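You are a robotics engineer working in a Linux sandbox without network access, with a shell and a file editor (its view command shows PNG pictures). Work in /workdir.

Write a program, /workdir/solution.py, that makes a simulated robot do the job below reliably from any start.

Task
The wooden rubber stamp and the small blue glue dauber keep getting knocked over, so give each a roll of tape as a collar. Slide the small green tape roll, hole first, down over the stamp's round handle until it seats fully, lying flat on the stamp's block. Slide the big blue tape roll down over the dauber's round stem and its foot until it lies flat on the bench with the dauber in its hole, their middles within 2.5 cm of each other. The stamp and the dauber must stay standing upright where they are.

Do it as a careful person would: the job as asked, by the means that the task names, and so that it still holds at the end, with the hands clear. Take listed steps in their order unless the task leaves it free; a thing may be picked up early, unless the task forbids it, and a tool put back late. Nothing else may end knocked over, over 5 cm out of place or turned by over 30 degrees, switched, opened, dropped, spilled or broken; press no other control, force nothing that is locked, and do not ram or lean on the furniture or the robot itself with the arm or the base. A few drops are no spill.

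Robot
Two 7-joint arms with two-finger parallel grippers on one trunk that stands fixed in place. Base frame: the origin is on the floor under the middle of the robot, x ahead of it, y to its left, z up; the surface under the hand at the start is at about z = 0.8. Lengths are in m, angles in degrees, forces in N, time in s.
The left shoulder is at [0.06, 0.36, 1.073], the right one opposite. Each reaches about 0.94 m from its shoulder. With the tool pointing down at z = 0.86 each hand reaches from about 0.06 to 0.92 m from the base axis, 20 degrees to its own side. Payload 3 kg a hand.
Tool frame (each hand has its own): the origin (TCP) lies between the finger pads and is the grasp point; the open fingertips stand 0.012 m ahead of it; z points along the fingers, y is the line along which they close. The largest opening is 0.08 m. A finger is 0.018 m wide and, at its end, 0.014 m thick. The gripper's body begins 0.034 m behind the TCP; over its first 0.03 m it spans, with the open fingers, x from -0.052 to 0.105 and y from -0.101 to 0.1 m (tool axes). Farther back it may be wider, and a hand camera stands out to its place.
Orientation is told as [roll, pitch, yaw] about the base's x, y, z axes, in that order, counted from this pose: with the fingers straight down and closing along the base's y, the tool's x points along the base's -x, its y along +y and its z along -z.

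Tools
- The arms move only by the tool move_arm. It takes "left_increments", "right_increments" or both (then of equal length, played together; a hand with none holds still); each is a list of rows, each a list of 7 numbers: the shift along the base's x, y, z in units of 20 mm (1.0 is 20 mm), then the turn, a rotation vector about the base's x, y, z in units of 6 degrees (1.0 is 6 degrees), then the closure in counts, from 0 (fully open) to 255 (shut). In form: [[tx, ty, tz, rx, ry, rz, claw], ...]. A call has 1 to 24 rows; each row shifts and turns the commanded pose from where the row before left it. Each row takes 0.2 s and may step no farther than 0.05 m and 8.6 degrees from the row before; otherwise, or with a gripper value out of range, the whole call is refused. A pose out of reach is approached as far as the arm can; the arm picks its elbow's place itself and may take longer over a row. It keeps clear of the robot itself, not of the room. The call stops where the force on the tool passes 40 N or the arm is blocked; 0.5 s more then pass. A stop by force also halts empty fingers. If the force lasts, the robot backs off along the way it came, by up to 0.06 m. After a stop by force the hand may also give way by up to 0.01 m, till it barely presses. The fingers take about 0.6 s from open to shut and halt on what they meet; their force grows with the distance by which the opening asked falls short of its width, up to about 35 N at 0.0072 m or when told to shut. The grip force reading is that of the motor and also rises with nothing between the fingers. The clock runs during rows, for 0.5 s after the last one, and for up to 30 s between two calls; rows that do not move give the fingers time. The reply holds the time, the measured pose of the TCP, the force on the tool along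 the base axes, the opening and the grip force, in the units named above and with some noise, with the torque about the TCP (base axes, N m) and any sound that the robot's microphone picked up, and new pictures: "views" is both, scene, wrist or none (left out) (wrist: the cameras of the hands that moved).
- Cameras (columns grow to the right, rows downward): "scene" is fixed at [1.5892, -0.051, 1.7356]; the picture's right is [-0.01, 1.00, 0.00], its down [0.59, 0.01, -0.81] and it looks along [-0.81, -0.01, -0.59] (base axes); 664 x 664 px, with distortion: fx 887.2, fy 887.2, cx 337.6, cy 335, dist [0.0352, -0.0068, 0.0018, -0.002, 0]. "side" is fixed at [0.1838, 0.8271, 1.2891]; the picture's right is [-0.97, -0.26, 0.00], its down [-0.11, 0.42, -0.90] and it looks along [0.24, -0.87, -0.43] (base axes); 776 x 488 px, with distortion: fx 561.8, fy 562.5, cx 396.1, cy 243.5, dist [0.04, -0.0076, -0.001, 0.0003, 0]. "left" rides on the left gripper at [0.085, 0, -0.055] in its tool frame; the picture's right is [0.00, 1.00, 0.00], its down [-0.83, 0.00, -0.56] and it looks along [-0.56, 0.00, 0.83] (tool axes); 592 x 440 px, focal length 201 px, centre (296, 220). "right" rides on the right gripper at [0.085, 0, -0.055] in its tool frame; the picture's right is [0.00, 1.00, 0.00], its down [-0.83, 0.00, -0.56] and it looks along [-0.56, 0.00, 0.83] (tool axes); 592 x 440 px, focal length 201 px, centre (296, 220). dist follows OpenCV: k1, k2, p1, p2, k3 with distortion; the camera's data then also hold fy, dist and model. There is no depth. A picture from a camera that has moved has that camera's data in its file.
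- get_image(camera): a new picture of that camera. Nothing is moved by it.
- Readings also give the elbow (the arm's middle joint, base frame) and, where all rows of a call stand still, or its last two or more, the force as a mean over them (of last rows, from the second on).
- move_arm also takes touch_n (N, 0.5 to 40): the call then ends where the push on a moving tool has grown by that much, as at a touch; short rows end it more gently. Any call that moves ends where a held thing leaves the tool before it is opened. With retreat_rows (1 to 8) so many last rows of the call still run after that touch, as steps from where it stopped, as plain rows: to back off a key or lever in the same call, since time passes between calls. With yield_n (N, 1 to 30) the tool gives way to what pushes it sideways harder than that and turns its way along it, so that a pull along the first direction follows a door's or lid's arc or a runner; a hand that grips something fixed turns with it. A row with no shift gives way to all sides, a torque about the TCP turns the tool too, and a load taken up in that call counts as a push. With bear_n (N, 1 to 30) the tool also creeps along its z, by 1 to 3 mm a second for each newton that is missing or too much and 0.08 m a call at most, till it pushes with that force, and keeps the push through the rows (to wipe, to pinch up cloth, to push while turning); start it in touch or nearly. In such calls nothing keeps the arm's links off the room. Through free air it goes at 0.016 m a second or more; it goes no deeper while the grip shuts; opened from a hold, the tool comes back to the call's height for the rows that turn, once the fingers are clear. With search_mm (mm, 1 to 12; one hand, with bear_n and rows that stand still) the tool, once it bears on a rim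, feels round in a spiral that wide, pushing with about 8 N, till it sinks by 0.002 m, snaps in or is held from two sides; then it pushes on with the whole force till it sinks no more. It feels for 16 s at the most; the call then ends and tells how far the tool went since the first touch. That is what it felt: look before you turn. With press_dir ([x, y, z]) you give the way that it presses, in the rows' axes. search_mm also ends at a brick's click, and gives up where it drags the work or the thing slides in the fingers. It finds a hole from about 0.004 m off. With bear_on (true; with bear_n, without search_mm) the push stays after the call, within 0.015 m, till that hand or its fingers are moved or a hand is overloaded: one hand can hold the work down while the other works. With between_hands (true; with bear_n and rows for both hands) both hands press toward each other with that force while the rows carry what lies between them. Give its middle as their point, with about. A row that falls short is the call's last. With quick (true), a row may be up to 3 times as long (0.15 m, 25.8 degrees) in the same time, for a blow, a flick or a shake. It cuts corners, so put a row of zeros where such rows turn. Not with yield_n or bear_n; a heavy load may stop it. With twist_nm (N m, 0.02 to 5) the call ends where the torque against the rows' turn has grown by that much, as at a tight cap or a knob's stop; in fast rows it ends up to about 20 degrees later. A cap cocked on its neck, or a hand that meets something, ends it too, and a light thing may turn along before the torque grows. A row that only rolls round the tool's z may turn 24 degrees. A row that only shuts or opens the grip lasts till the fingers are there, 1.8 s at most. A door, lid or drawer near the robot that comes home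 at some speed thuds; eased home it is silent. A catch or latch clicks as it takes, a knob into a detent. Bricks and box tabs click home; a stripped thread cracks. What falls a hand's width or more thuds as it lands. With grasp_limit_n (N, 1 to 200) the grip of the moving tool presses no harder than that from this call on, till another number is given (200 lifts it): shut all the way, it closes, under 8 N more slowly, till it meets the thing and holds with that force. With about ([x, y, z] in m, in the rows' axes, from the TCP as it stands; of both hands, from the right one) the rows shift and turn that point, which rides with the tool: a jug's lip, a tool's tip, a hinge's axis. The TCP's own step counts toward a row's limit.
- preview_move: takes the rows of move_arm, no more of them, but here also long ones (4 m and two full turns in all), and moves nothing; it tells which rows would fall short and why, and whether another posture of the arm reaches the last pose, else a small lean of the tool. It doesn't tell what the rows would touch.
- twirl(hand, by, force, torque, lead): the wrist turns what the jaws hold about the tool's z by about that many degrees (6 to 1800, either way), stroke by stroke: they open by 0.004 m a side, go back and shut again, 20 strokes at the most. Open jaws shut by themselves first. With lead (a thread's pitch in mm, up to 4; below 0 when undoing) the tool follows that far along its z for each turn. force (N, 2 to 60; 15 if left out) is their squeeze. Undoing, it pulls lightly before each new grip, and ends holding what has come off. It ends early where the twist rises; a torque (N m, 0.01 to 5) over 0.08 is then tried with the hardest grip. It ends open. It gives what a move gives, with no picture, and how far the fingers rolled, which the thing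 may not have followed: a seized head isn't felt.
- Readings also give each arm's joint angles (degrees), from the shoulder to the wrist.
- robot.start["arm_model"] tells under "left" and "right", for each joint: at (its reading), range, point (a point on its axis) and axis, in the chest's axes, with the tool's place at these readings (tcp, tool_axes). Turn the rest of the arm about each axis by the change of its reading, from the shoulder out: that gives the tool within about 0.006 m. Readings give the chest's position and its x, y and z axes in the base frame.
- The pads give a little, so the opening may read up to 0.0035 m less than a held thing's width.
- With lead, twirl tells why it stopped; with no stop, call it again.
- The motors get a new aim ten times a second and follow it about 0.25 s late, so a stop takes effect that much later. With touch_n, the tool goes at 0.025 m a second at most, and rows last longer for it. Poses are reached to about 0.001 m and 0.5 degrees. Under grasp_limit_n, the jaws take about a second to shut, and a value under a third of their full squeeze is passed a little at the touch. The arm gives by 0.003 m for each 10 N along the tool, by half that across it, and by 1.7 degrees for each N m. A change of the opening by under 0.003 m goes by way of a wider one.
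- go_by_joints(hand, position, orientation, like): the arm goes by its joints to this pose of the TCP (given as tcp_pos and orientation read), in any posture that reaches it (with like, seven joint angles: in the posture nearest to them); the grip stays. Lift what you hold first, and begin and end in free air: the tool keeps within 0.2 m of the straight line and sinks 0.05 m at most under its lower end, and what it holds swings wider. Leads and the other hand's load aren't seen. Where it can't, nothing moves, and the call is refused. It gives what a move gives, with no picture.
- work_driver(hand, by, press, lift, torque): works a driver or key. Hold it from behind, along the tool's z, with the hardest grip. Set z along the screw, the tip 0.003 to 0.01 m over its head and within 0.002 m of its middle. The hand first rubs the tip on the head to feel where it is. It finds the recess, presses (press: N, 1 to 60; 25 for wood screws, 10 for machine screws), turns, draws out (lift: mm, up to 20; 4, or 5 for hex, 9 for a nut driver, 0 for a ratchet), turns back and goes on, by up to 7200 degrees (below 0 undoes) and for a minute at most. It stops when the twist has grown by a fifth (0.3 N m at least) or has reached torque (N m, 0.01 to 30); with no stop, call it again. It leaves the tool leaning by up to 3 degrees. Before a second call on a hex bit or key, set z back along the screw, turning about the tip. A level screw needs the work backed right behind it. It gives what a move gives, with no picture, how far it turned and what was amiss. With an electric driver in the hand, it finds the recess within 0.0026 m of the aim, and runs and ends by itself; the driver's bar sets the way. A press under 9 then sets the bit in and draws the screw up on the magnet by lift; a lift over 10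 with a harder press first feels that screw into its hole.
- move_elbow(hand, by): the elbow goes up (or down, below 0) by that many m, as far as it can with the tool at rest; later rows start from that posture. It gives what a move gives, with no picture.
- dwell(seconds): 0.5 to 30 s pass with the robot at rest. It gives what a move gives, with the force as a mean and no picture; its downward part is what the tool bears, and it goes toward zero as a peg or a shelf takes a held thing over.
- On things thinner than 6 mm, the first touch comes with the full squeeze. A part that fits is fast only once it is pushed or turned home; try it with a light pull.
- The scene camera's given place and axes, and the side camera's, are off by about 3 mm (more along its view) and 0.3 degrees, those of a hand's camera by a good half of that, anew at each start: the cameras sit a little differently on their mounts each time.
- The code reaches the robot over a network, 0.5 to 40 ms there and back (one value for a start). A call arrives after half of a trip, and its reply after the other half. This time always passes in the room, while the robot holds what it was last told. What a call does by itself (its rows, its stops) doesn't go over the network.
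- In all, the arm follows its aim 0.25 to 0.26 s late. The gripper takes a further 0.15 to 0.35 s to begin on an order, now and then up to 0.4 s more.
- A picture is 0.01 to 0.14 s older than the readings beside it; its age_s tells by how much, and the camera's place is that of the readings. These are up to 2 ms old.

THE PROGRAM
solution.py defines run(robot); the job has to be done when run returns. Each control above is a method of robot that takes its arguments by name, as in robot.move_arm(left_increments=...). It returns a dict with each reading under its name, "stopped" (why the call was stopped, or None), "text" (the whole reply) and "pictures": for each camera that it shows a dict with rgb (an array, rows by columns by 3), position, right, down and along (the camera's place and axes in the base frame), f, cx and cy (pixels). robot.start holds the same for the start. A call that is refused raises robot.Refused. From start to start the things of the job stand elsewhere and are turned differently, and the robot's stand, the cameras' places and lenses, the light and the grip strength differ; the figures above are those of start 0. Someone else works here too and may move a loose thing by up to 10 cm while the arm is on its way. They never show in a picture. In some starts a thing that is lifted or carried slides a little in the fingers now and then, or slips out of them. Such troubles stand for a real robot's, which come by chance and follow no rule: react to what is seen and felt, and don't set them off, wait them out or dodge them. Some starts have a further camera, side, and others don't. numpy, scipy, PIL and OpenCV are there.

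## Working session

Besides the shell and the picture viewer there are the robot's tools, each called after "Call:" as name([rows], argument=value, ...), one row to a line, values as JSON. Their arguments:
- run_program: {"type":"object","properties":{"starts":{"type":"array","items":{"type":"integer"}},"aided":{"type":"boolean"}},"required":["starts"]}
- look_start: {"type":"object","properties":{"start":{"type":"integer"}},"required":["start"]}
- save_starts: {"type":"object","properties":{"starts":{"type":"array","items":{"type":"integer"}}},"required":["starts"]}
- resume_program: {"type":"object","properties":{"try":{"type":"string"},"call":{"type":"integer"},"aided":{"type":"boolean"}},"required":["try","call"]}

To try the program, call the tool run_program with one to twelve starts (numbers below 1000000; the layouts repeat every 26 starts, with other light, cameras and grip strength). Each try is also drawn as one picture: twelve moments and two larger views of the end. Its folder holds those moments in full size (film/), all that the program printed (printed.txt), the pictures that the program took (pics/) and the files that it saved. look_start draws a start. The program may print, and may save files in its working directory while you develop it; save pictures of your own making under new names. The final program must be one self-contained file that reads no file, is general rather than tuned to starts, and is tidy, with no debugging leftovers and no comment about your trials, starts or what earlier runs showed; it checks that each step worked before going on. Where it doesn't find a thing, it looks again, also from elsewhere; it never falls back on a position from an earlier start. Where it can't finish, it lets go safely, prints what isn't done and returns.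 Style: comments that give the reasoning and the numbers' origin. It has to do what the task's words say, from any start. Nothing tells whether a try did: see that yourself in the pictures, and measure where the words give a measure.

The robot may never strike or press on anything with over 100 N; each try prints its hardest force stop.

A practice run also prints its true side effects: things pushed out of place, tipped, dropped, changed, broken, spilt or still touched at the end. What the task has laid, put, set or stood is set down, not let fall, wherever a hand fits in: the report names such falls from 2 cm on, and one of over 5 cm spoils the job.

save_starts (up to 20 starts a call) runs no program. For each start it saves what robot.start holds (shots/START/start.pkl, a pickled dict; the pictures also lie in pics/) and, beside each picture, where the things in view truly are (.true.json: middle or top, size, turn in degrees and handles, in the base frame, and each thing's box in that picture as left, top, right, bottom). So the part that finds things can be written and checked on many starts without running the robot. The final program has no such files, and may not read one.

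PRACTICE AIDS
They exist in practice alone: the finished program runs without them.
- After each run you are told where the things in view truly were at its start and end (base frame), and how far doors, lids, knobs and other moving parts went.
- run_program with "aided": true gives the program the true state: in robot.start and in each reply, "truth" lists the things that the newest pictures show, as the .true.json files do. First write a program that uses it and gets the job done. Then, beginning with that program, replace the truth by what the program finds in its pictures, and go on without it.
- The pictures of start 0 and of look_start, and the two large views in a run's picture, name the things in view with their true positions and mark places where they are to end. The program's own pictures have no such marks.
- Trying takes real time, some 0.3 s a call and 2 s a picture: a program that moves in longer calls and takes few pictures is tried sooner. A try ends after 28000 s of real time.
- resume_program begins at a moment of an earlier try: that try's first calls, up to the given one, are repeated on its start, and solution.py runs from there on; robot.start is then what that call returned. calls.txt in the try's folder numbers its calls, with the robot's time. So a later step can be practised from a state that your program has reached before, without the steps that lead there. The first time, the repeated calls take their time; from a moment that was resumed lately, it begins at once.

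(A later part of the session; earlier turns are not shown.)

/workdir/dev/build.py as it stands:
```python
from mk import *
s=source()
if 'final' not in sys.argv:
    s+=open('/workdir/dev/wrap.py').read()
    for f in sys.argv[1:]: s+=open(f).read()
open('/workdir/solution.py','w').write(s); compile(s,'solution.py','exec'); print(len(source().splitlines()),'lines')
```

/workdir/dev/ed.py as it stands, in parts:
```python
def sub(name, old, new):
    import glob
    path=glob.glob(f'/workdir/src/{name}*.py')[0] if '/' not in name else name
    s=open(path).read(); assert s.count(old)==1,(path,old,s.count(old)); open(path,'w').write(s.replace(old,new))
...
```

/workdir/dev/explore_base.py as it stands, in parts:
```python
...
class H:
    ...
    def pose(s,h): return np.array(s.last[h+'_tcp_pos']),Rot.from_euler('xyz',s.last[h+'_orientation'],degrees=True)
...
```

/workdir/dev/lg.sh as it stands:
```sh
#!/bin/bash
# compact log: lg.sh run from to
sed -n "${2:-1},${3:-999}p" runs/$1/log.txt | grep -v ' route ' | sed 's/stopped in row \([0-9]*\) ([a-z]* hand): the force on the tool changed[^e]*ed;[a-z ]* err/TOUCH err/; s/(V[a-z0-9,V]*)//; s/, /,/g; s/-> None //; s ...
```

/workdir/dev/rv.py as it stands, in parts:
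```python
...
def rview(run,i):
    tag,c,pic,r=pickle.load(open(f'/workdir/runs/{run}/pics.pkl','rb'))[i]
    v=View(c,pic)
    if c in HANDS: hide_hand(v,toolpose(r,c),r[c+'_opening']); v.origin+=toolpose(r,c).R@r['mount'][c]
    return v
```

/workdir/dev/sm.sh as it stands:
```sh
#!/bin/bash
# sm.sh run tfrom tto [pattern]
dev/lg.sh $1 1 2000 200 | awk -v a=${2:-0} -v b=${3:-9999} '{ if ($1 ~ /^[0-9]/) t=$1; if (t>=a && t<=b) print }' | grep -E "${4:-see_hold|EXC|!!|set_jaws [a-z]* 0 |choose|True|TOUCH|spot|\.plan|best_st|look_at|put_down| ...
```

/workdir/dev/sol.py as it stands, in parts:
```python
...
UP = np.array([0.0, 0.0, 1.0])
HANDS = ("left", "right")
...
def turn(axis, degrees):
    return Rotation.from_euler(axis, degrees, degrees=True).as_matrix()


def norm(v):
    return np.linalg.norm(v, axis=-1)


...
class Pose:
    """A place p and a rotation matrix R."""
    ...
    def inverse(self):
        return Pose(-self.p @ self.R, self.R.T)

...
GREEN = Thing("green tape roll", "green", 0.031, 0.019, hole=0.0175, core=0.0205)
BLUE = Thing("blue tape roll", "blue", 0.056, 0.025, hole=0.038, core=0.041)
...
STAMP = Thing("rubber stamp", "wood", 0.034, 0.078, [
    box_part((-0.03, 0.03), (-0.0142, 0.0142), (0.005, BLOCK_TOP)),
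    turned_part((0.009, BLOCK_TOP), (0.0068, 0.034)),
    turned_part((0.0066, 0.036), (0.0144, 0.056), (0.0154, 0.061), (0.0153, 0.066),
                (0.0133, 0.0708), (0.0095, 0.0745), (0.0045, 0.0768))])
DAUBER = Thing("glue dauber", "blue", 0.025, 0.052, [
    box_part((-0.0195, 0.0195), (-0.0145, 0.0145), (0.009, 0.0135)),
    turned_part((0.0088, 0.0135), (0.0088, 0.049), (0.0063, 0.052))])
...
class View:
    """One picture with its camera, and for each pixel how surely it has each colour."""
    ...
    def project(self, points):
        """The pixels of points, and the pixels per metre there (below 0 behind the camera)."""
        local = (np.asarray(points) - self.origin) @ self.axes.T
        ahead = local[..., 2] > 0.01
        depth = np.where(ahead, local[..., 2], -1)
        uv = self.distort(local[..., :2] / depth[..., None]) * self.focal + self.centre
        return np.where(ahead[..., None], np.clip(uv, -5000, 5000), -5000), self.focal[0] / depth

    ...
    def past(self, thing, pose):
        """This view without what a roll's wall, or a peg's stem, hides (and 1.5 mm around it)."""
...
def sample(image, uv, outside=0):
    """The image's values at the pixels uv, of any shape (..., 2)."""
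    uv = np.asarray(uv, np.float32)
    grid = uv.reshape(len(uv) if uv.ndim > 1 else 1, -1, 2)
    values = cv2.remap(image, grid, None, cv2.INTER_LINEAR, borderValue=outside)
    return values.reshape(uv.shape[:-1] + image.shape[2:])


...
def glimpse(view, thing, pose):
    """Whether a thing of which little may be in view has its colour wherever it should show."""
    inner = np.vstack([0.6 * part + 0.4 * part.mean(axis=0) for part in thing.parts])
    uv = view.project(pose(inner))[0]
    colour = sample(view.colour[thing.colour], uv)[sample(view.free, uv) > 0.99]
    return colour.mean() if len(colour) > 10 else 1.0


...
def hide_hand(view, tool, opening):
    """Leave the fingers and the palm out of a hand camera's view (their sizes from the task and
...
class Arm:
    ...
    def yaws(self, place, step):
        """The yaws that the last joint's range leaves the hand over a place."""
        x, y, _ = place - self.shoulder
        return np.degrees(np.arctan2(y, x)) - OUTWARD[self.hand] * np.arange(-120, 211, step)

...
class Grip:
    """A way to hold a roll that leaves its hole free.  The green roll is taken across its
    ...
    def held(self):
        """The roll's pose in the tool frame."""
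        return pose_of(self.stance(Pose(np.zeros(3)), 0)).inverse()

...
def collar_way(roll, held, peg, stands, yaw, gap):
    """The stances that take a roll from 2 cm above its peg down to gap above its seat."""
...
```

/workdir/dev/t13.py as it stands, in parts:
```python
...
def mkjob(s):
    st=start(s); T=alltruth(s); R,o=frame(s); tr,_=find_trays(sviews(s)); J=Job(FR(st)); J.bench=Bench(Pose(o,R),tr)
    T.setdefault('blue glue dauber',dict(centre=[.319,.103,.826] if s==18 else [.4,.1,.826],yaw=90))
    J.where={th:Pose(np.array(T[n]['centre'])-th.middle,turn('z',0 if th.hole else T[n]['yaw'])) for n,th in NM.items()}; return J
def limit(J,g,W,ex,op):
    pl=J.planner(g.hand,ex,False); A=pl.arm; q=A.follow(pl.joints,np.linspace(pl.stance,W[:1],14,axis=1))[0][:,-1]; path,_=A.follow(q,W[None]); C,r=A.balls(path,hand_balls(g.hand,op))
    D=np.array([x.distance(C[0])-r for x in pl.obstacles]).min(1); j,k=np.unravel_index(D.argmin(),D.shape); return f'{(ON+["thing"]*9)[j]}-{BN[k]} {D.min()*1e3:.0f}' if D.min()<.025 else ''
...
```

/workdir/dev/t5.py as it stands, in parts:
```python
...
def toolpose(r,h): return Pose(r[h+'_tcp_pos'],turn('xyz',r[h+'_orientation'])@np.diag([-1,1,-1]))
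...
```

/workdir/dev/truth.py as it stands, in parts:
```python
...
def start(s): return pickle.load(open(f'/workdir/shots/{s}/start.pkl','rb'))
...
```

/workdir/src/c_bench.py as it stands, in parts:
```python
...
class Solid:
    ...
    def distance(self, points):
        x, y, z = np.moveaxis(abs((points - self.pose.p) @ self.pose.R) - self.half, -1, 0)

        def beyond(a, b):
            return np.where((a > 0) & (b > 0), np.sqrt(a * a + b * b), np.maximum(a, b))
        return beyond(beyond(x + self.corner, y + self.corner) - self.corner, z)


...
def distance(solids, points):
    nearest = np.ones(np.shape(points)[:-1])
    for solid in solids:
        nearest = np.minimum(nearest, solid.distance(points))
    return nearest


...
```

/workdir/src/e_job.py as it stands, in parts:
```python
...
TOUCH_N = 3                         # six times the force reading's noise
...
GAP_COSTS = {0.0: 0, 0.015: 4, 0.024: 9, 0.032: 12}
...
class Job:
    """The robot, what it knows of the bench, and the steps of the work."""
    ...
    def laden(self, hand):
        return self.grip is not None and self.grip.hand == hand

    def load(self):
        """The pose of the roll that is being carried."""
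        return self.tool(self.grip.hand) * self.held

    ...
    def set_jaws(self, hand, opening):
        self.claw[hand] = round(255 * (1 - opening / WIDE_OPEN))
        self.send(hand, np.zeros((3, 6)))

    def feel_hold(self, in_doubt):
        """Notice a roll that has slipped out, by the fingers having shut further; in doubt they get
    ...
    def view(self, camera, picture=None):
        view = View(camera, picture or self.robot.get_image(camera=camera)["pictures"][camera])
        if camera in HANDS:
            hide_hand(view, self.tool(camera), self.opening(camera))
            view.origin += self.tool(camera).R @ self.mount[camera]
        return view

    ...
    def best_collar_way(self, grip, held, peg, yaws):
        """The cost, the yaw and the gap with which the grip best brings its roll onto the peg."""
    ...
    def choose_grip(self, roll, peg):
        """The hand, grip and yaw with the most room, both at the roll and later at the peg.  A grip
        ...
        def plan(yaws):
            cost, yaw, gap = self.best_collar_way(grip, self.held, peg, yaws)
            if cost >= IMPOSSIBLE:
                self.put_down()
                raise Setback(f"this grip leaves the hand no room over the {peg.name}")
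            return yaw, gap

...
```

View /workdir/dev/s.jpg

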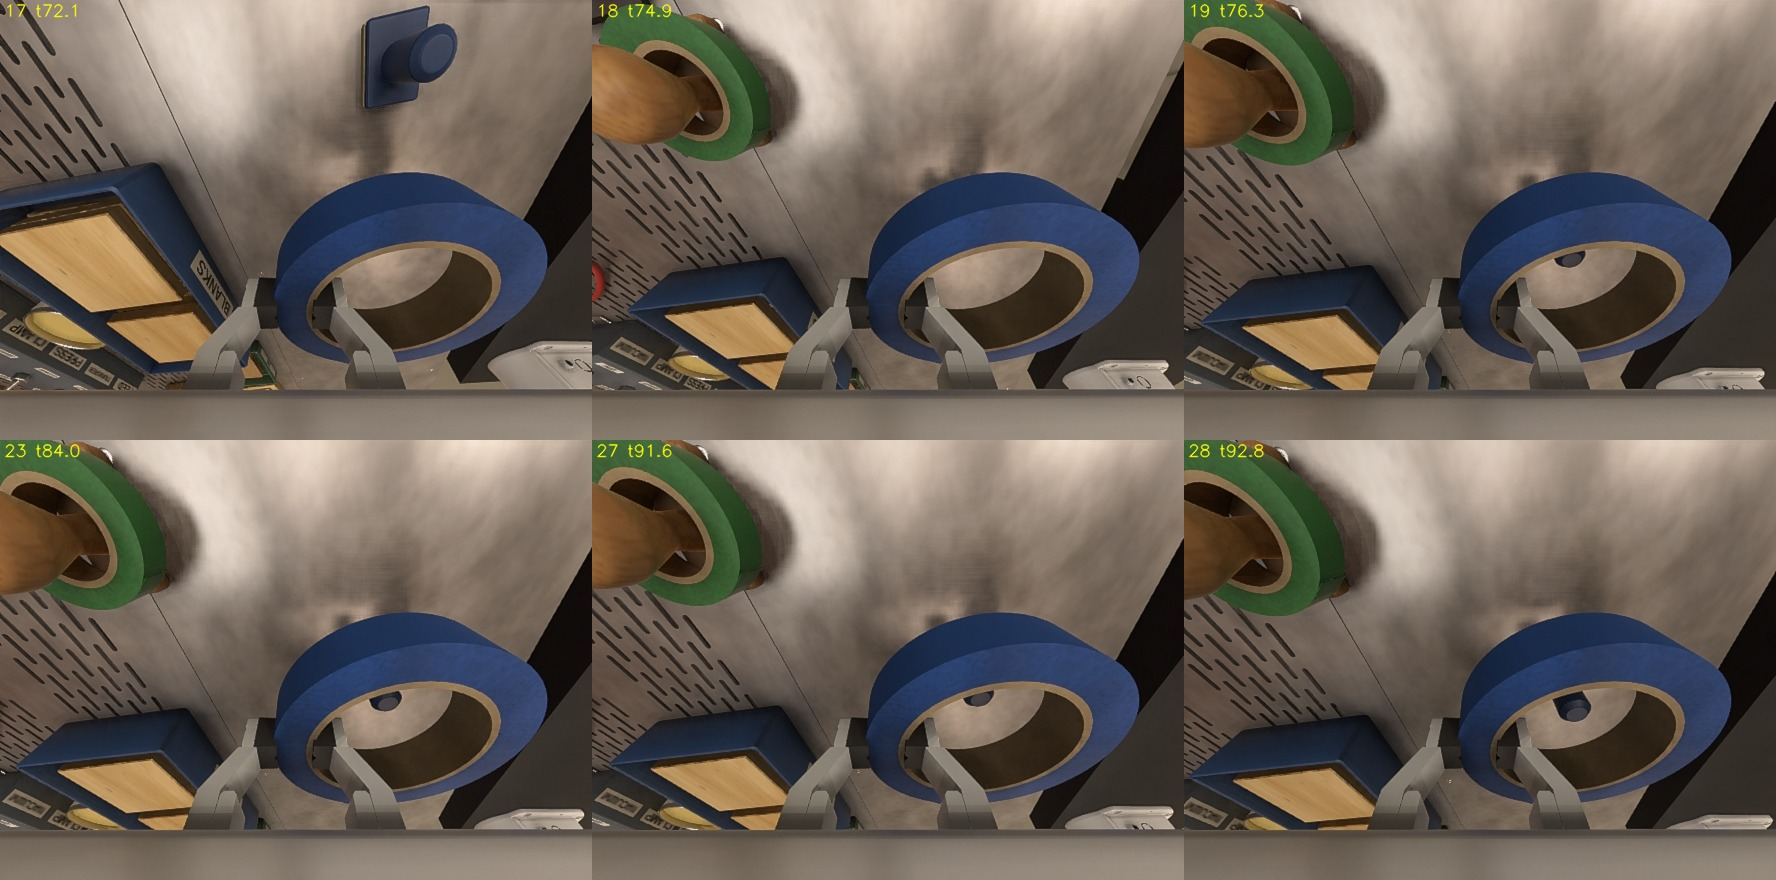

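```bash
cd /workdir/dev; cat rv.py; cat mk.py; grep -h "\.glimpse" ../runs/01[2-4]*/log.txt | awk '{print $3,$4}' | sort -k2 -g | head -20; cat > t20.py <<'E'
from rv import *
import numpy as np,cv2
for run,i,box in (('014_start19',19,(372,252,400,268)),('014_start19',17,(415,30,450,80))):
    v=rview(run,i)
    if isinstance(v,tuple): v=v[0]
    x0,y0,x1,y1=box
    r,g,b=np.log(v.rgb+10).transpose(2,0,1); A=r-g;B=b-g
    print(np.median(A),np.median(B))
    np.set_printoptions(linewidth=200,precision=2,suppress=True)
    s=max(2,(x1-x0)//12)
    print((B-A-np.median(B-A))[y0:y1:s+1,x0:x1:s]); 
    print(v.colour['blue'][y0:y1:s+1,x0:x1:s]); 
    break
E
python3 t20.py
```

```text
from t5 import *
def rview(run,i):
    tag,c,pic,r=pickle.load(open(f'/workdir/runs/{run}/pics.pkl','rb'))[i]
    v=View(c,pic)
    if c in HANDS: hide_hand(v,toolpose(r,c),r[c+'_opening']); v.origin+=toolpose(r,c).R@r['mount'][c]
    return v
import glob,sys,types
def source(): return ''.join(open(f).read() for f in sorted(glob.glob('/workdir/src/*.py')))
def load():
    open('/workdir/dev/sol.py','w').write(source())
    import sol; return sol
glue 0.003074
glue 0.3152
glue 0.5236
glue 0.6178
glue 0.7649
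glue 0.7777
glue 0.8117
rubber 0.8726
rubber 0.873
glue 0.877
glue 0.8827
glue 0.8864
rubber 0.8876
rubber 0.8935
rubber 0.897
rubber 0.8996
rubber 0.9013
rubber 0.9053
rubber 0.9077
rubber 0.9097
0.09914541 -0.10294843
[[-0.13 -0.22 -0.27 -0.3  -0.28 -0.27 -0.23 -0.21 -0.14 -0.08 -0.03  0.02  0.2   0.31]
 [-0.28 -0.23 -0.17 -0.09 -0.02 -0.01  0.05  0.11  0.15  0.17  0.18  0.2   0.35  0.45]
 [-0.07  0.24  0.49  0.49  0.26  0.17  0.17  0.17  0.18  0.18  0.18  0.18  0.22  0.14]
 [ 0.08  0.51  0.61  0.36  0.2   0.16  0.16  0.17  0.16  0.19  0.19  0.17  0.03 -0.01]
 [-0.04 -0.02  0.17  0.3   0.19  0.15  0.16  0.16  0.16  0.15  0.06 -0.02 -0.04 -0.08]
 [-0.08 -0.07 -0.05 -0.01 -0.02 -0.03 -0.04 -0.02 -0.02 -0.02 -0.04 -0.07 -0.07 -0.07]]
[[0.   0.   0.   0.   0.   0.   0.   0.   0.   0.   0.   0.   0.   0.56]
 [0.   0.   0.   0.   0.   0.   0.   0.   0.   0.   0.   0.   0.82 1.  ]
 [0.   0.13 1.   1.   0.26 0.   0.   0.   0.   0.   0.   0.   0.04 0.  ]
 [0.   1.   1.   0.87 0.   0.   0.   0.   0.   0.   0.   0.   0.   0.  ]
 [0.   0.   0.   0.54 0.   0.   0.   0.   0.   0.   0.   0.   0.   0.  ]
 [0.   0.   0.   0.   0.   0.   0.   0.   0.   0.   0.   0.   0.   0.  ]]
```

```bash
cd /workdir/dev; cat t13.py ed.py; python3 - <<'E'
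from ed import *
sub('b','''    """Whether a thing of which little may be in view has its colour wherever it should show."""
    inner = np.vstack([0.6 * part + 0.4 * part.mean(axis=0) for part in thing.parts])
    uv = view.project(pose(inner))[0]
    colour = sample(view.colour[thing.colour], uv)[sample(view.free, uv) > 0.99]
    return colour.mean() if len(colour) > 10 else 1.0
''','''    """For a thing of which little may be in view, the share of that little which has its colour.
    A sheen can grey the dauber's whole top, so colour within that top's radius counts too."""
    inner = np.vstack([0.6 * part + 0.4 * part.mean(axis=0) for part in thing.parts])
    uv, scale = view.project(pose(inner))
    span = 1 + 2 * round(0.008 * abs(scale).mean())
    near = cv2.dilate(view.colour[thing.colour] * view.free, np.ones((span, span)))
    colour = sample(near, uv)[sample(view.free, uv) > 0.99]
    return colour.mean() if len(colour) > len(inner) / 4 else 1.0
''')
E
cat > t21.py <<'E'
from rv import *
import re,glob
out=[]
for d in sorted(glob.glob('/workdir/runs/01[34]*')):
    run=d.split('/')[-1]; P=pickle.load(open(d+'/pics.pkl','rb')); peg={}; roll=None
    for l in open(d+'/log.txt'):
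        m=re.search(r' measure (rubber|glue) .*P(\[[^]]*\])',l)
        if m: peg[m[1]]=eval(m[2])
        m=re.search(r'see_hold .*P(\[[^]]*\])/t\d+\s*(\[.*)?$',l)
        if m: roll=eval(m[1])
        m=re.search(r'\.glimpse V[a-z]+(\d+) (\w+) (\S+)',l)
        if m and int(m[1])<len(P):
            tag,c,pic,r=P[int(m[1])]; v=View(c,pic); hide_hand(v,toolpose(r,c),r[c+'_opening']); v.origin+=toolpose(r,c).R@r['mount'][c]
            T,R=(STAMP,GREEN) if m[2]=='rubber' else (DAUBER,BLUE)
            v=v.past(R,Pose(roll)); p=Pose(peg[m[2]])
            inner = np.vstack([0.6 * part + 0.4 * part.mean(axis=0) for part in T.parts])
            vis=(sample(v.free,v.project(p(inner))[0])>0.99).mean()
            out.append((round(float(glimpse(v,T,p)),2),m[3],m[2],round(float(vis),2),run,m[1]))
print(sorted(out)[:8])
for n in ('rubber','glue'): print(n,[o[3] for o in out if o[2]==n])
E
OMP_NUM_THREADS=1 python3 t21.py
```

```text
from t12 import *
from multiprocessing import Pool
class FR:
    def __init__(s,st): s.start=st
def mkjob(s):
    st=start(s); T=alltruth(s); R,o=frame(s); tr,_=find_trays(sviews(s)); J=Job(FR(st)); J.bench=Bench(Pose(o,R),tr)
    T.setdefault('blue glue dauber',dict(centre=[.319,.103,.826] if s==18 else [.4,.1,.826],yaw=90))
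    J.where={th:Pose(np.array(T[n]['centre'])-th.middle,turn('z',0 if th.hole else T[n]['yaw'])) for n,th in NM.items()}; return J
def limit(J,g,W,ex,op):
    pl=J.planner(g.hand,ex,False); A=pl.arm; q=A.follow(pl.joints,np.linspace(pl.stance,W[:1],14,axis=1))[0][:,-1]; path,_=A.follow(q,W[None]); C,r=A.balls(path,hand_balls(g.hand,op))
    D=np.array([x.distance(C[0])-r for x in pl.obstacles]).min(1); j,k=np.unravel_index(D.argmin(),D.shape); return f'{(ON+["thing"]*9)[j]}-{BN[k]} {D.min()*1e3:.0f}' if D.min()<.025 else ''
def one(s):
    J=mkjob(s); out=f'{s}'
    for roll,peg in ((GREEN,STAMP),(BLUE,DAUBER)):
        g,y,c=J.choose_grip(roll,peg); l,y2,gap=J.best_collar_way(g,g.held(),peg,J.arms[g.hand].yaws(J.where[peg].p,5))
        out+=f' | {g.hand[0]}{g.lean} y{y:.0f} c{c:.1f} {limit(J,g,g.pick_way(J.where[roll],y),[roll],g.opening)} > y{y2:.0f} c{l:.1f} g{gap*1e3:.0f} '+limit(J,g,collar_way(roll,g.held(),peg,J.where[peg],y2,gap),[roll,peg],g.loose)
        J.where[GREEN]=Pose(J.where[STAMP].p+UP*BLOCK_TOP)
    return out
if __name__=='__main__':
    cv2.setNumThreads(1)
    for o in Pool(2).map(one,eval(sys.argv[1])): print(o)
def sub(name, old, new):
    import glob
    path=glob.glob(f'/workdir/src/{name}*.py')[0] if '/' not in name else name
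    s=open(path).read(); assert s.count(old)==1,(path,old,s.count(old)); open(path,'w').write(s.replace(old,new))
def between(name, a, b, new):
    import glob
    path=glob.glob(f'/workdir/src/{name}*.py')[0]
    s=open(path).read(); assert s.count(a)==1,(a,s.count(a)); i=s.index(a); j=s.index(b,i) if b else len(s)
    open(path,'w').write(s[:i]+new+s[j:])Traceback (most recent call last):
  File "/workdir/dev/t21.py", line 15, in <module>
    v=v.past(R,Pose(roll)); p=Pose(peg[m[2]])
                                   ~~~^^^^^^
KeyError: 'rubber'
```

```bash
cd /workdir/dev; grep -m2 "measure rubber" ../runs/014_start19/log.txt; grep -m1 "see_hold" ../runs/014_start19/log.txt; grep -l "glimpse" ../runs/013*/log.txt | head -1 | xargs grep -E "measure|glimpse" | head -8 | cut -c1-150
```

```text
  28.8 see_hold  -> Vright7 P[-0.0093, -0.0002, 0.017]/t145 P[0.4209, -0.4657, 0.8795]/t0
  27.3 measure  green Vright4 -> 0.003879 P[0.4187, -0.07, 0.7983]/t0
  30.9 measure  green Vright5 -> 0.0001982 P[0.4187, -0.07, 0.8002]/t0
  33.1 measure  green Vright6 -> 0.0003282 P[0.4189, -0.0698, 0.8002]/t0
  41.3 measure  rubber Vright8 -> 0.002506 P[0.6656, -0.2284, 0.8005]/t0
         .glimpse Vright9 rubber 1
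         .glimpse Vright10 rubber 1
         .glimpse Vright11 rubber 1
  60.7 measure  blue Vright13 -> 0.0008981 P[0.4348, 0.1627, 0.8003]/t1
```

```bash
cd /workdir/dev; sed -i 's/ measure (rubber/ measure +(rubber/' t21.py; OMP_NUM_THREADS=1 python3 t21.py
```

```text
[(0.99, '0.9574', 'rubber', 0.32, '013_start9', '12'), (1.0, '0.003074', 'glue', 0.07, '014_start19', '19'), (1.0, '0.3152', 'glue', 0.26, '014_start19', '23'), (1.0, '0.5236', 'glue', 0.19, '014_start104', '22'), (1.0, '0.6178', 'glue', 0.25, '014_start106', '31'), (1.0, '0.7649', 'glue', 0.53, '014_start25', '34'), (1.0, '0.7777', 'glue', 0.63, '014_start19', '28'), (1.0, '0.8117', 'glue', 0.41, '013_start14', '21')]
rubber [0.05, 0.01, 0.17, 0.06, 0.01, 0.12, 0.99, 0.99, 0.99, 0.99, 0.99, 0.99, 0.99, 0.99, 0.99, 0.99, 0.99, 0.99, 0.01, 0.03, 0.26, 0.64, 0.78, 0.94, 0.99, 0.99, 0.99, 0.99, 0.99, 0.99, 1.0, 1.0, 0.99, 0.1, 0.32, 0.41, 0.9, 0.99, 0.99, 1.0, 0.99, 0.99, 0.7, 0.83, 0.87, 0.99, 0.99, 0.99, 0.51, 0.87, 0.84, 0.93, 0.97, 0.99, 0.1, 0.33, 0.42, 0.73, 0.39, 0.26, 0.03, 0.01, 0.11, 0.48, 0.72, 0.82, 0.99, 0.99, 0.99, 0.12, 0.35, 0.46]
glue [0.0, 0.16, 0.63, 0.07, 0.63, 0.63, 0.0, 0.28, 0.63, 0.0, 0.41, 0.63, 0.0, 0.11, 0.42, 0.0, 0.26, 0.58, 0.0, 0.23, 0.63, 0.0, 0.12, 0.59, 0.0, 0.02, 0.58, 0.0, 0.0, 0.46, 0.0, 0.0, 0.45, 0.0, 0.27, 0.63, 0.0, 0.19, 0.56, 0.0, 0.25, 0.63, 0.0, 0.23, 0.61, 0.0, 0.29, 0.63, 0.0, 0.18, 0.63, 0.0, 0.06, 0.53, 0.0, 0.2, 0.63, 0.0, 0.55, 0.63, 0.57, 0.36, 0.63, 0.0, 0.07, 0.0, 0.26, 0.0, 0.0, 0.63, 0.0, 0.22, 0.63, 0.0, 0.53, 0.63]
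```

```bash
cd /workdir/dev; export OMP_NUM_THREADS=1 OPENBLAS_NUM_THREADS=1; cat > t22.py <<'E'
from t13 import *
import pickle
Js=[mkjob(s) for s in range(26)]
S=600
def px(p): return (int((p[1]+.35)*S),int((0.45-p[0])*S))
im=np.full((int(0.95*S),int(1.35*S),3),255,np.uint8)
J=Js[0]; inv=J.bench.plan.inverse()
yy,xx=np.meshgrid(np.arange(im.shape[1])/S-.35,0.45-np.arange(im.shape[0])/S)
for z,c in ((.25,(255,200,200)),(.15,(200,200,255)),(.05,(190,190,190)),(.003,(160,160,160))):
    d=distance(J.bench.clutter,J.bench.plan(np.stack([xx,yy,0*xx+z],-1))); im[d<0.002]=c
for s,J in enumerate(Js):
    inv=J.bench.plan.inverse()
    for t,c in ((GREEN,(0,160,0)),(STAMP,(200,100,0)),(BLUE,(0,0,255)),(DAUBER,(200,0,200))):
        p=inv(J.where[t].p); cv2.circle(im,px(p),4,c,-1); cv2.putText(im,str(s),px(p+[0,.008,0]),0,.35,c)
    cv2.drawMarker(im,px(inv(J.bench.trays.p)),(0,0,0),0,6)
cv2.imwrite('s.jpg',im[...,::-1])
print([np.round(J.bench.plan.inverse()(np.zeros(3))[:2],2).tolist() for J in Js])
E
python3 t22.py
```

```text
[[-0.7, 0.44], [-0.7, 0.44], [-0.75, 0.34], [-0.75, 0.34], [-0.75, 0.39], [-0.85, 0.39], [-0.8, 0.34], [-0.75, 0.39], [-0.8, 0.34], [-0.75, 0.39], [-0.8, 0.34], [-0.65, 0.29], [-0.7, 0.39], [-0.75, 0.39], [-0.75, 0.34], [-0.85, 0.39], [-0.75, 0.89], [-0.8, 0.44], [-0.7, 0.24], [-0.75, 0.44], [-0.75, 0.44], [-0.75, 0.49], [-0.75, 0.34], [-0.8, 0.39], [-0.75, 0.34], [-0.8, 0.44]]
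```

View /workdir/dev/s.jpg

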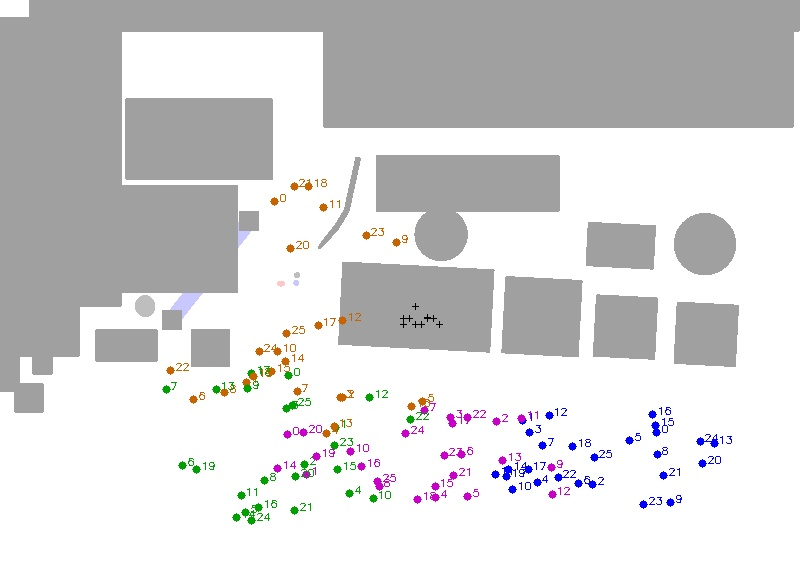

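```bash
cd /workdir/dev; export OMP_NUM_THREADS=1 OPENBLAS_NUM_THREADS=1; nproc; cat > t23.py <<'E'
from t13 import *
import pickle,time
rng=np.random.default_rng(1)
def case(k):
    rng=np.random.default_rng(k); s=int(rng.choice([0,9,11,18,20,21,23,22,6,12,17,25])); J=mkjob(s)
    low=[c for c in J.bench.clutter]
    while True:
        p=np.array([rng.uniform(-.22,.15),rng.uniform(-.12,.36),0]); w=J.bench.plan(p)
        d=min(distance(low,w+z*UP) for z in (0.005,0.04,0.08))
        if d>0.04 and all(norm(J.where[t].p-w)>0.09 for t in (GREEN,BLUE,DAUBER)): break
    J.where[STAMP]=Pose(w,turn('z',rng.uniform(0,180))); J.pair=(GREEN,STAMP)
    t=time.process_time()
    g,y,c=J.choose_grip(GREEN,STAMP); t=time.process_time()-t
    l,y2,gap=J.best_collar_way(g,g.held(),STAMP,J.arms[g.hand].yaws(w,5))
    lim=limit(J,g,collar_way(GREEN,g.held(),STAMP,J.where[STAMP],y2,gap),[GREEN,STAMP],g.loose)
    return k,s,p,g.hand[0],g.lean,y2,l,gap,lim,t
if __name__=='__main__':
    cv2.setNumThreads(1)
    for s in range(26):
        J=mkjob(s); w=J.where[STAMP].p; print(s,round(1e3*min(distance(J.bench.clutter,w+z*UP) for z in (0.005,0.04,0.08))),end='; ')
    R=Pool(2).map(case,range(int(sys.argv[1]))); pickle.dump(R,open('mc.pkl','wb'))
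    for k,s,p,h,lean,y2,l,gap,lim,t in R:
        if l>12: print(k,s,np.round(p[:2],3),h,lean,round(y2),round(l,1),gap,lim,round(t))
E
timeout 570 python3 t23.py 80
```

```text
1
0 34; 1 42; 2 66; 3 55; 4 138; 5 72; 6 56; 7 108; 8 45; 9 55; 10 83; 11 32; 12 27; 13 114; 14 96; 15 74; 16 82; 17 27; 18 64; 19 46; 20 35; 21 40; 22 29; 23 46; 24 52; 25 71; 5 6 [0.079 0.127] r 45 130 177.6 0.015 hose5-palm -20 7
13 17 [0.13  0.175] r 45 136 36.2 0.032 levers-palm 2 4
22 12 [0.022 0.1  ] r 55 76 56.2 0.015 hose6-palm -5 8
34 0 [0.021 0.112] r 45 78 46.9 0.0 hose6-palm -4 8
45 25 [0.08  0.125] r 45 128 182.9 0.032 hose5-palm -17 8
47 9 [0.097 0.126] r 45 102 19.8 0.024 hose7-palm 5 7
78 6 [0.119 0.129] r 45 -50 173.2 0.015  7
```

```bash
cd /workdir/dev; export OMP_NUM_THREADS=1 OPENBLAS_NUM_THREADS=1; cat > t24.py <<'E'
from t13 import *
import pickle,sol
R=pickle.load(open('mc.pkl','rb'))
sol.GAP_COSTS[0.044]=20
for k,s,p,h,lean,y2,l,gap,lim,t in R:
    if l<30: continue
    J=mkjob(s); w=J.bench.plan(p); J.where[STAMP]=Pose(w); J.pair=(GREEN,STAMP); out=[]
    for hand in HANDS:
        for lean in (75,65,55,45,35,25,12,0,-12,-25,-35):
            g=Grip(GREEN,hand,lean,0)
            l,y2,gap=J.best_collar_way(g,g.held(),STAMP,J.arms[hand].yaws(w,5))
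            lim=limit(J,g,collar_way(GREEN,g.held(),STAMP,J.where[STAMP],y2,gap),[GREEN,STAMP],g.loose)
            out.append((round(float(l)),hand[0],lean,round(y2),gap,lim))
    print(k,s,p.round(3),sorted(out)[:4])
E
timeout 570 python3 t24.py
```

```text
5 6 [0.079 0.127 0.   ] [(156, 'l', 12, -185, 0.009, ''), (160, 'l', 35, 85, 0.0, ''), (160, 'l', 65, -235, 0.015, 'block-finger 1'), (161, 'l', 45, -155, 0.0, '')]
13 17 [0.13  0.175 0.   ] [(22, 'r', 65, 146, 0.032, 'levers-palm 5'), (28, 'r', 45, 136, 0.044, 'levers-palm 7'), (33, 'r', 75, 146, 0.044, 'levers-palm 4'), (37, 'r', -35, -39, 0.044, 'hose4-W 4')]
22 12 [0.022 0.1   0.   ] [(40, 'r', 75, 81, 0.032, 'hose6-palm 0'), (45, 'r', 65, 76, 0.015, 'hose6-finger -2'), (56, 'r', 55, 76, 0.015, 'hose6-palm -5'), (158, 'r', 45, 66, 0.0, 'hose6-finger -7')]
34 0 [0.021 0.112 0.   ] [(27, 'r', 75, 88, 0.032, 'tray-box 4'), (28, 'r', 65, 88, 0.015, 'hose6-palm 1'), (35, 'r', 55, 83, 0.0, 'hose6-palm -1'), (47, 'r', 45, 78, 0.0, 'hose6-palm -4')]
45 25 [0.08  0.125 0.   ] [(158, 'l', 45, -175, 0.0, ''), (169, 'l', 35, -180, 0.0, ''), (171, 'r', -35, -72, 0.009, 'hose6-palm -16'), (172, 'r', 35, 108, 0.0, 'hose6-palm -16')]
78 6 [0.119 0.129 0.   ] [(147, 'l', 25, -199, 0.009, ''), (164, 'l', 65, -204, 0.0, ''), (170, 'l', 12, -214, 0.009, ''), (171, 'l', 0, -4, 0.009, '')]
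```

```bash
cd /workdir; dev/sm.sh 014_start124 0 240 "see_hold|EXC|!!|set_jaws [a-z]* 0 |choose|spot|measure (blue|green)" | cut -c1-150
```

```text
 0.0 spot green  -> True 0.4067,-0.2987,0.7997/t0
 0.0 spot blue  -> True 0.4257,0.3782,0.7991/t1
 0.0 spot rubber [6] -> True 0.784,-0.3094,0.7999/t0 [5.8s]
 0.0 spot glue [6] -> True 0.4797,-0.2861,0.8/t0 [2.1s]
 0.0 choose_grip green rubber -> (Grip(right,25,0),-19.99,23.32) [7.9s]
 27.2 measure green Vright4 -> 0.002759 0.4073,-0.2992,0.7971/t0
 27.2 choose_grip green rubber -> (Grip(right,25,0),-20.08,31.39) [7.8s]
 37.2 measure green Vright5 -> 0.0003743 0.4072,-0.299,0.7998/t1
 41.0 measure green Vright6 -> 0.001006 0.4073,-0.2989,0.801/t0
 43.2 measure green Vright7 -> 0.0004149 0.4072,-0.2993,0.7999/t0
 44.8 set_jaws right 0 o0.0612 28.3N F[0.3,0.4,0.3]
 48.8 see_hold -> Vright8 -0.0066,0.0009,0.0181/t155 0.4075,-0.2979,0.8816/t0
 !! stopped in row 21 (right hand): the held thing left the tool; the commanded {'t': 55.6}
 58.3 move right [0.813,-0.243,0.917,66.99,-0.075,10.0] -> EXC the green tape roll has slipped out of the fingers err[-338.5,-16.4,13.7] F[0.3,0.5,-0.
 58.3 spot green  -> True 0.4306,-0.2757,0.7978/t3
 58.3 choose_grip green rubber -> (Grip(right,25,0),147.8,5.388) [7.1s]
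 75.5 measure green Vright13 -> 0.003094 0.4325,-0.2764,0.8/t1
 75.5 choose_grip green rubber -> (Grip(right,25,0),132.6,6.36) [7.8s]
 91.6 measure green Vright14 -> 0.0004828 0.4322,-0.2762,0.7996/t0
 95.4 measure green Vright15 -> 0.0003337 0.4323,-0.2759,0.8002/t0
 97.6 measure green Vright16 -> 0.0003135 0.4324,-0.2758,0.8002/t0
 99.4 set_jaws right 0 o0.0609 28.1N F[0.1,-0.1,0.0]
 104.6 see_hold -> Vright17 -0.007,0.0007,0.0183/t155 0.4317,-0.2767,0.8806/t0
 110.6 see_hold -> Vright18 -0.0069,0.0012,0.0178/t155 0.8138,-0.2398,0.8994/t15
 114.6 see_hold -> Vright19 -0.0067,0.0011,0.0178/t155 0.786,-0.3096,0.8993/t0
 116.2 see_hold -> Vright20 -0.0068,0.001,0.0179/t155 0.7853,-0.3084,0.884/t0
 117.4 see_hold -> Vright21 -0.0067,0.0008,0.0181/t155 0.7865,-0.3092,0.8762/t0
 125.2 choose_grip blue glue -> (Grip(right,0,1),3.648,0.4392) 
 140.5 measure blue Vright23 -> 0.002127 0.4274,0.379,0.8002/t0
 144.3 measure blue Vright24 -> 0.0006177 0.428,0.379,0.8001/t0
 146.3 measure blue Vright25 -> 0.0002214 0.4279,0.3791,0.7998/t0
 147.9 set_jaws right 0 o0.0163 27.9N F[0.2,0.4,0.8]
 151.5 move right [0.431,0.331,0.902,3.9,0.0,0.1] -> EXC the blue tape roll has slipped out of the fingers err[-0.1,0.5,-0.1] F[0.2,-0.5,-1.0] o0.0262
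 152.3 spot blue  -> True 0.4168,0.3241,0.8001/t0
 152.3 choose_grip blue glue -> (Grip(right,0,1),2.459,0.106) 
 156.2 measure blue Vright30 -> 0.0003287 0.4166,0.324,0.8002/t0
 160.0 measure blue Vright31 -> 0.0001591 0.4167,0.3239,0.7999/t0
 162.2 measure blue Vright32 -> 0.0003724 0.4169,0.3242,0.7998/t0
 164.1 set_jaws right 0 o0.0176 27.5N F[0.4,0.7,-0.9]
 166.3 see_hold -> Vright33 0.0009,0.047,0.0232/t180 0.4151,0.3248,0.8792/t0
 !! stopped in row 14 (right hand): the held thing left the tool; the commanded {'t': 171.0}
 173.6 move right [0.565,-0.36,0.896,-11.334,-0.007,0.429] -> EXC the blue tape roll has slipped out of the fingers err[-83.8,294.3,16.6] F[-1.5,1.0,-
 173.6 spot blue  -> True 0.4443,0.1357,0.8007/t1
 173.6 choose_grip blue glue -> (Grip(right,0,-1),37.22,0.1328) 
 179.1 measure blue Vright38 -> 0.0004913 0.4445,0.1359,0.8003/t0
 182.9 measure blue Vright39 -> 0.0003127 0.4442,0.1358,0.7999/t0
 184.9 measure blue Vright40 -> 0.0004008 0.444,0.1355,0.7999/t0
 186.5 set_jaws right 0 o0.0183 27.8N F[-1.0,-0.3,0.0]
 188.8 see_hold -> Vright41 0.0002,-0.0456,0.0229/t180 0.443,0.1367,0.8807/t0
 !! stopped in row 13 (right hand): the held thing left the tool; the commanded {'t': 193.2}
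 195.8 move right [0.588,-0.267,0.896,-17.334,0.147,0.121] -> EXC the blue tape roll has slipped out of the fingers err[-91.2,205.3,12.4] F[-0.4,-0.9,
 195.8 spot blue  -> True 0.464,0.0428,0.8002/t0
 195.8 choose_grip blue glue -> (Grip(right,0,-1),29.92,0.0865) 
 200.5 measure blue Vright46 -> 0.0005258 0.4639,0.043,0.7998/t0
 204.3 measure blue Vright47 -> 0.0004406 0.464,0.0426,0.8003/t0
 206.5 measure blue Vright48 -> 9.299e-05 0.464,0.0426,0.8001/t0
 208.1 set_jaws right 0 o0.0166 28.7N F[-0.3,-0.7,2.9]
 210.4 see_hold -> Vright49 -0.001,-0.0453,0.0224/t180 0.4641,0.045,0.8802/t0
 215.3 see_hold -> Vright50 -0.0013,-0.0455,0.0224/t180 0.5753,-0.3055,0.8728/t0
 215.3 spot glue [7] -> True 0.4811,-0.2861,0.7998/t0
 218.6 see_hold -> Vright51 -0.0016,-0.0458,0.0221/t180 0.4822,-0.2795,0.8718/t0
 220.2 see_hold -> Vright52 -0.0017,-0.0454,0.0223/t180 0.4824,-0.2795,0.8566/t0
 221.4 see_hold -> Vright53 -0.0015,-0.0455,0.0226/t180 0.4825,-0.2788,0.8487/t0
```

View /workdir/runs/014_start124/film.png

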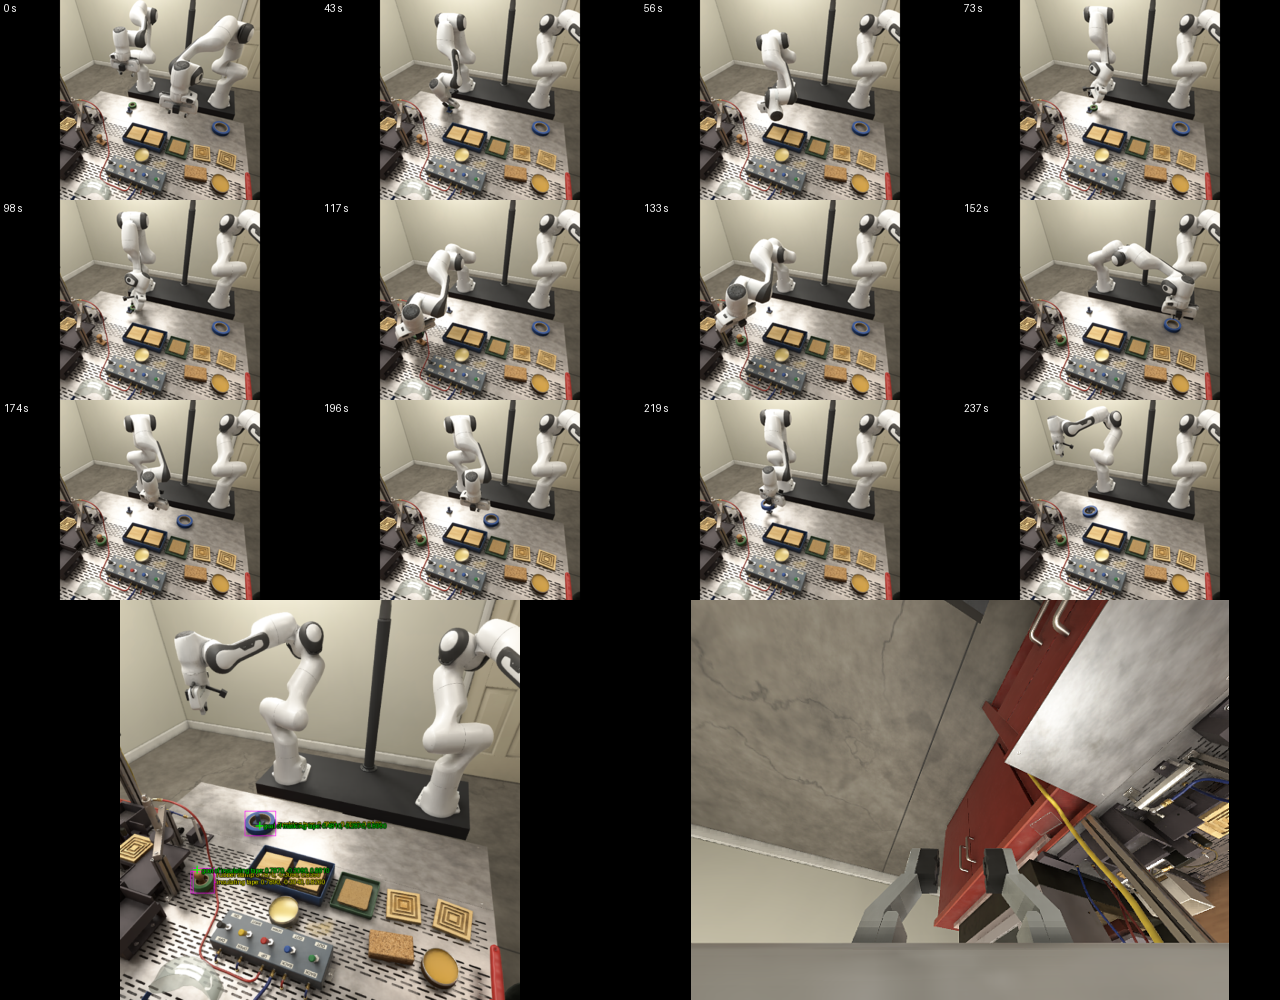

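```bash
cd /workdir; cat > dev/x20.py <<'E'

# ===== practice only: let each roll go once, late in its carry =====
_dropped=set()
_of=Job.follow
def _follow(s,hand,way,touch_n=TOUCH_N):
    if s.laden(hand) and s.grip.roll not in _dropped and norm(way[0,:2]-way[-1,:2])>0.03:
        _dropped.add(s.grip.roll)
        rng=np.random.default_rng(int(abs(s.robot.start['pictures']['scene']['position'][0])*1e5)+len(_dropped))
        n=int(len(way)*rng.uniform(0.55,1.0))
        if _of(s,hand,way[:n],touch_n): return True
        print('TEST drop',s.grip.roll.name,s.load().p.round(3))
        s.set_jaws(hand,s.grip.loose); s.set_jaws(hand,0); s.feel_hold(True)
    return _of(s,hand,way,touch_n)
Job.follow=_follow
E
python3 dev/build.py dev/x20.py
```

```text
1415 lines
```

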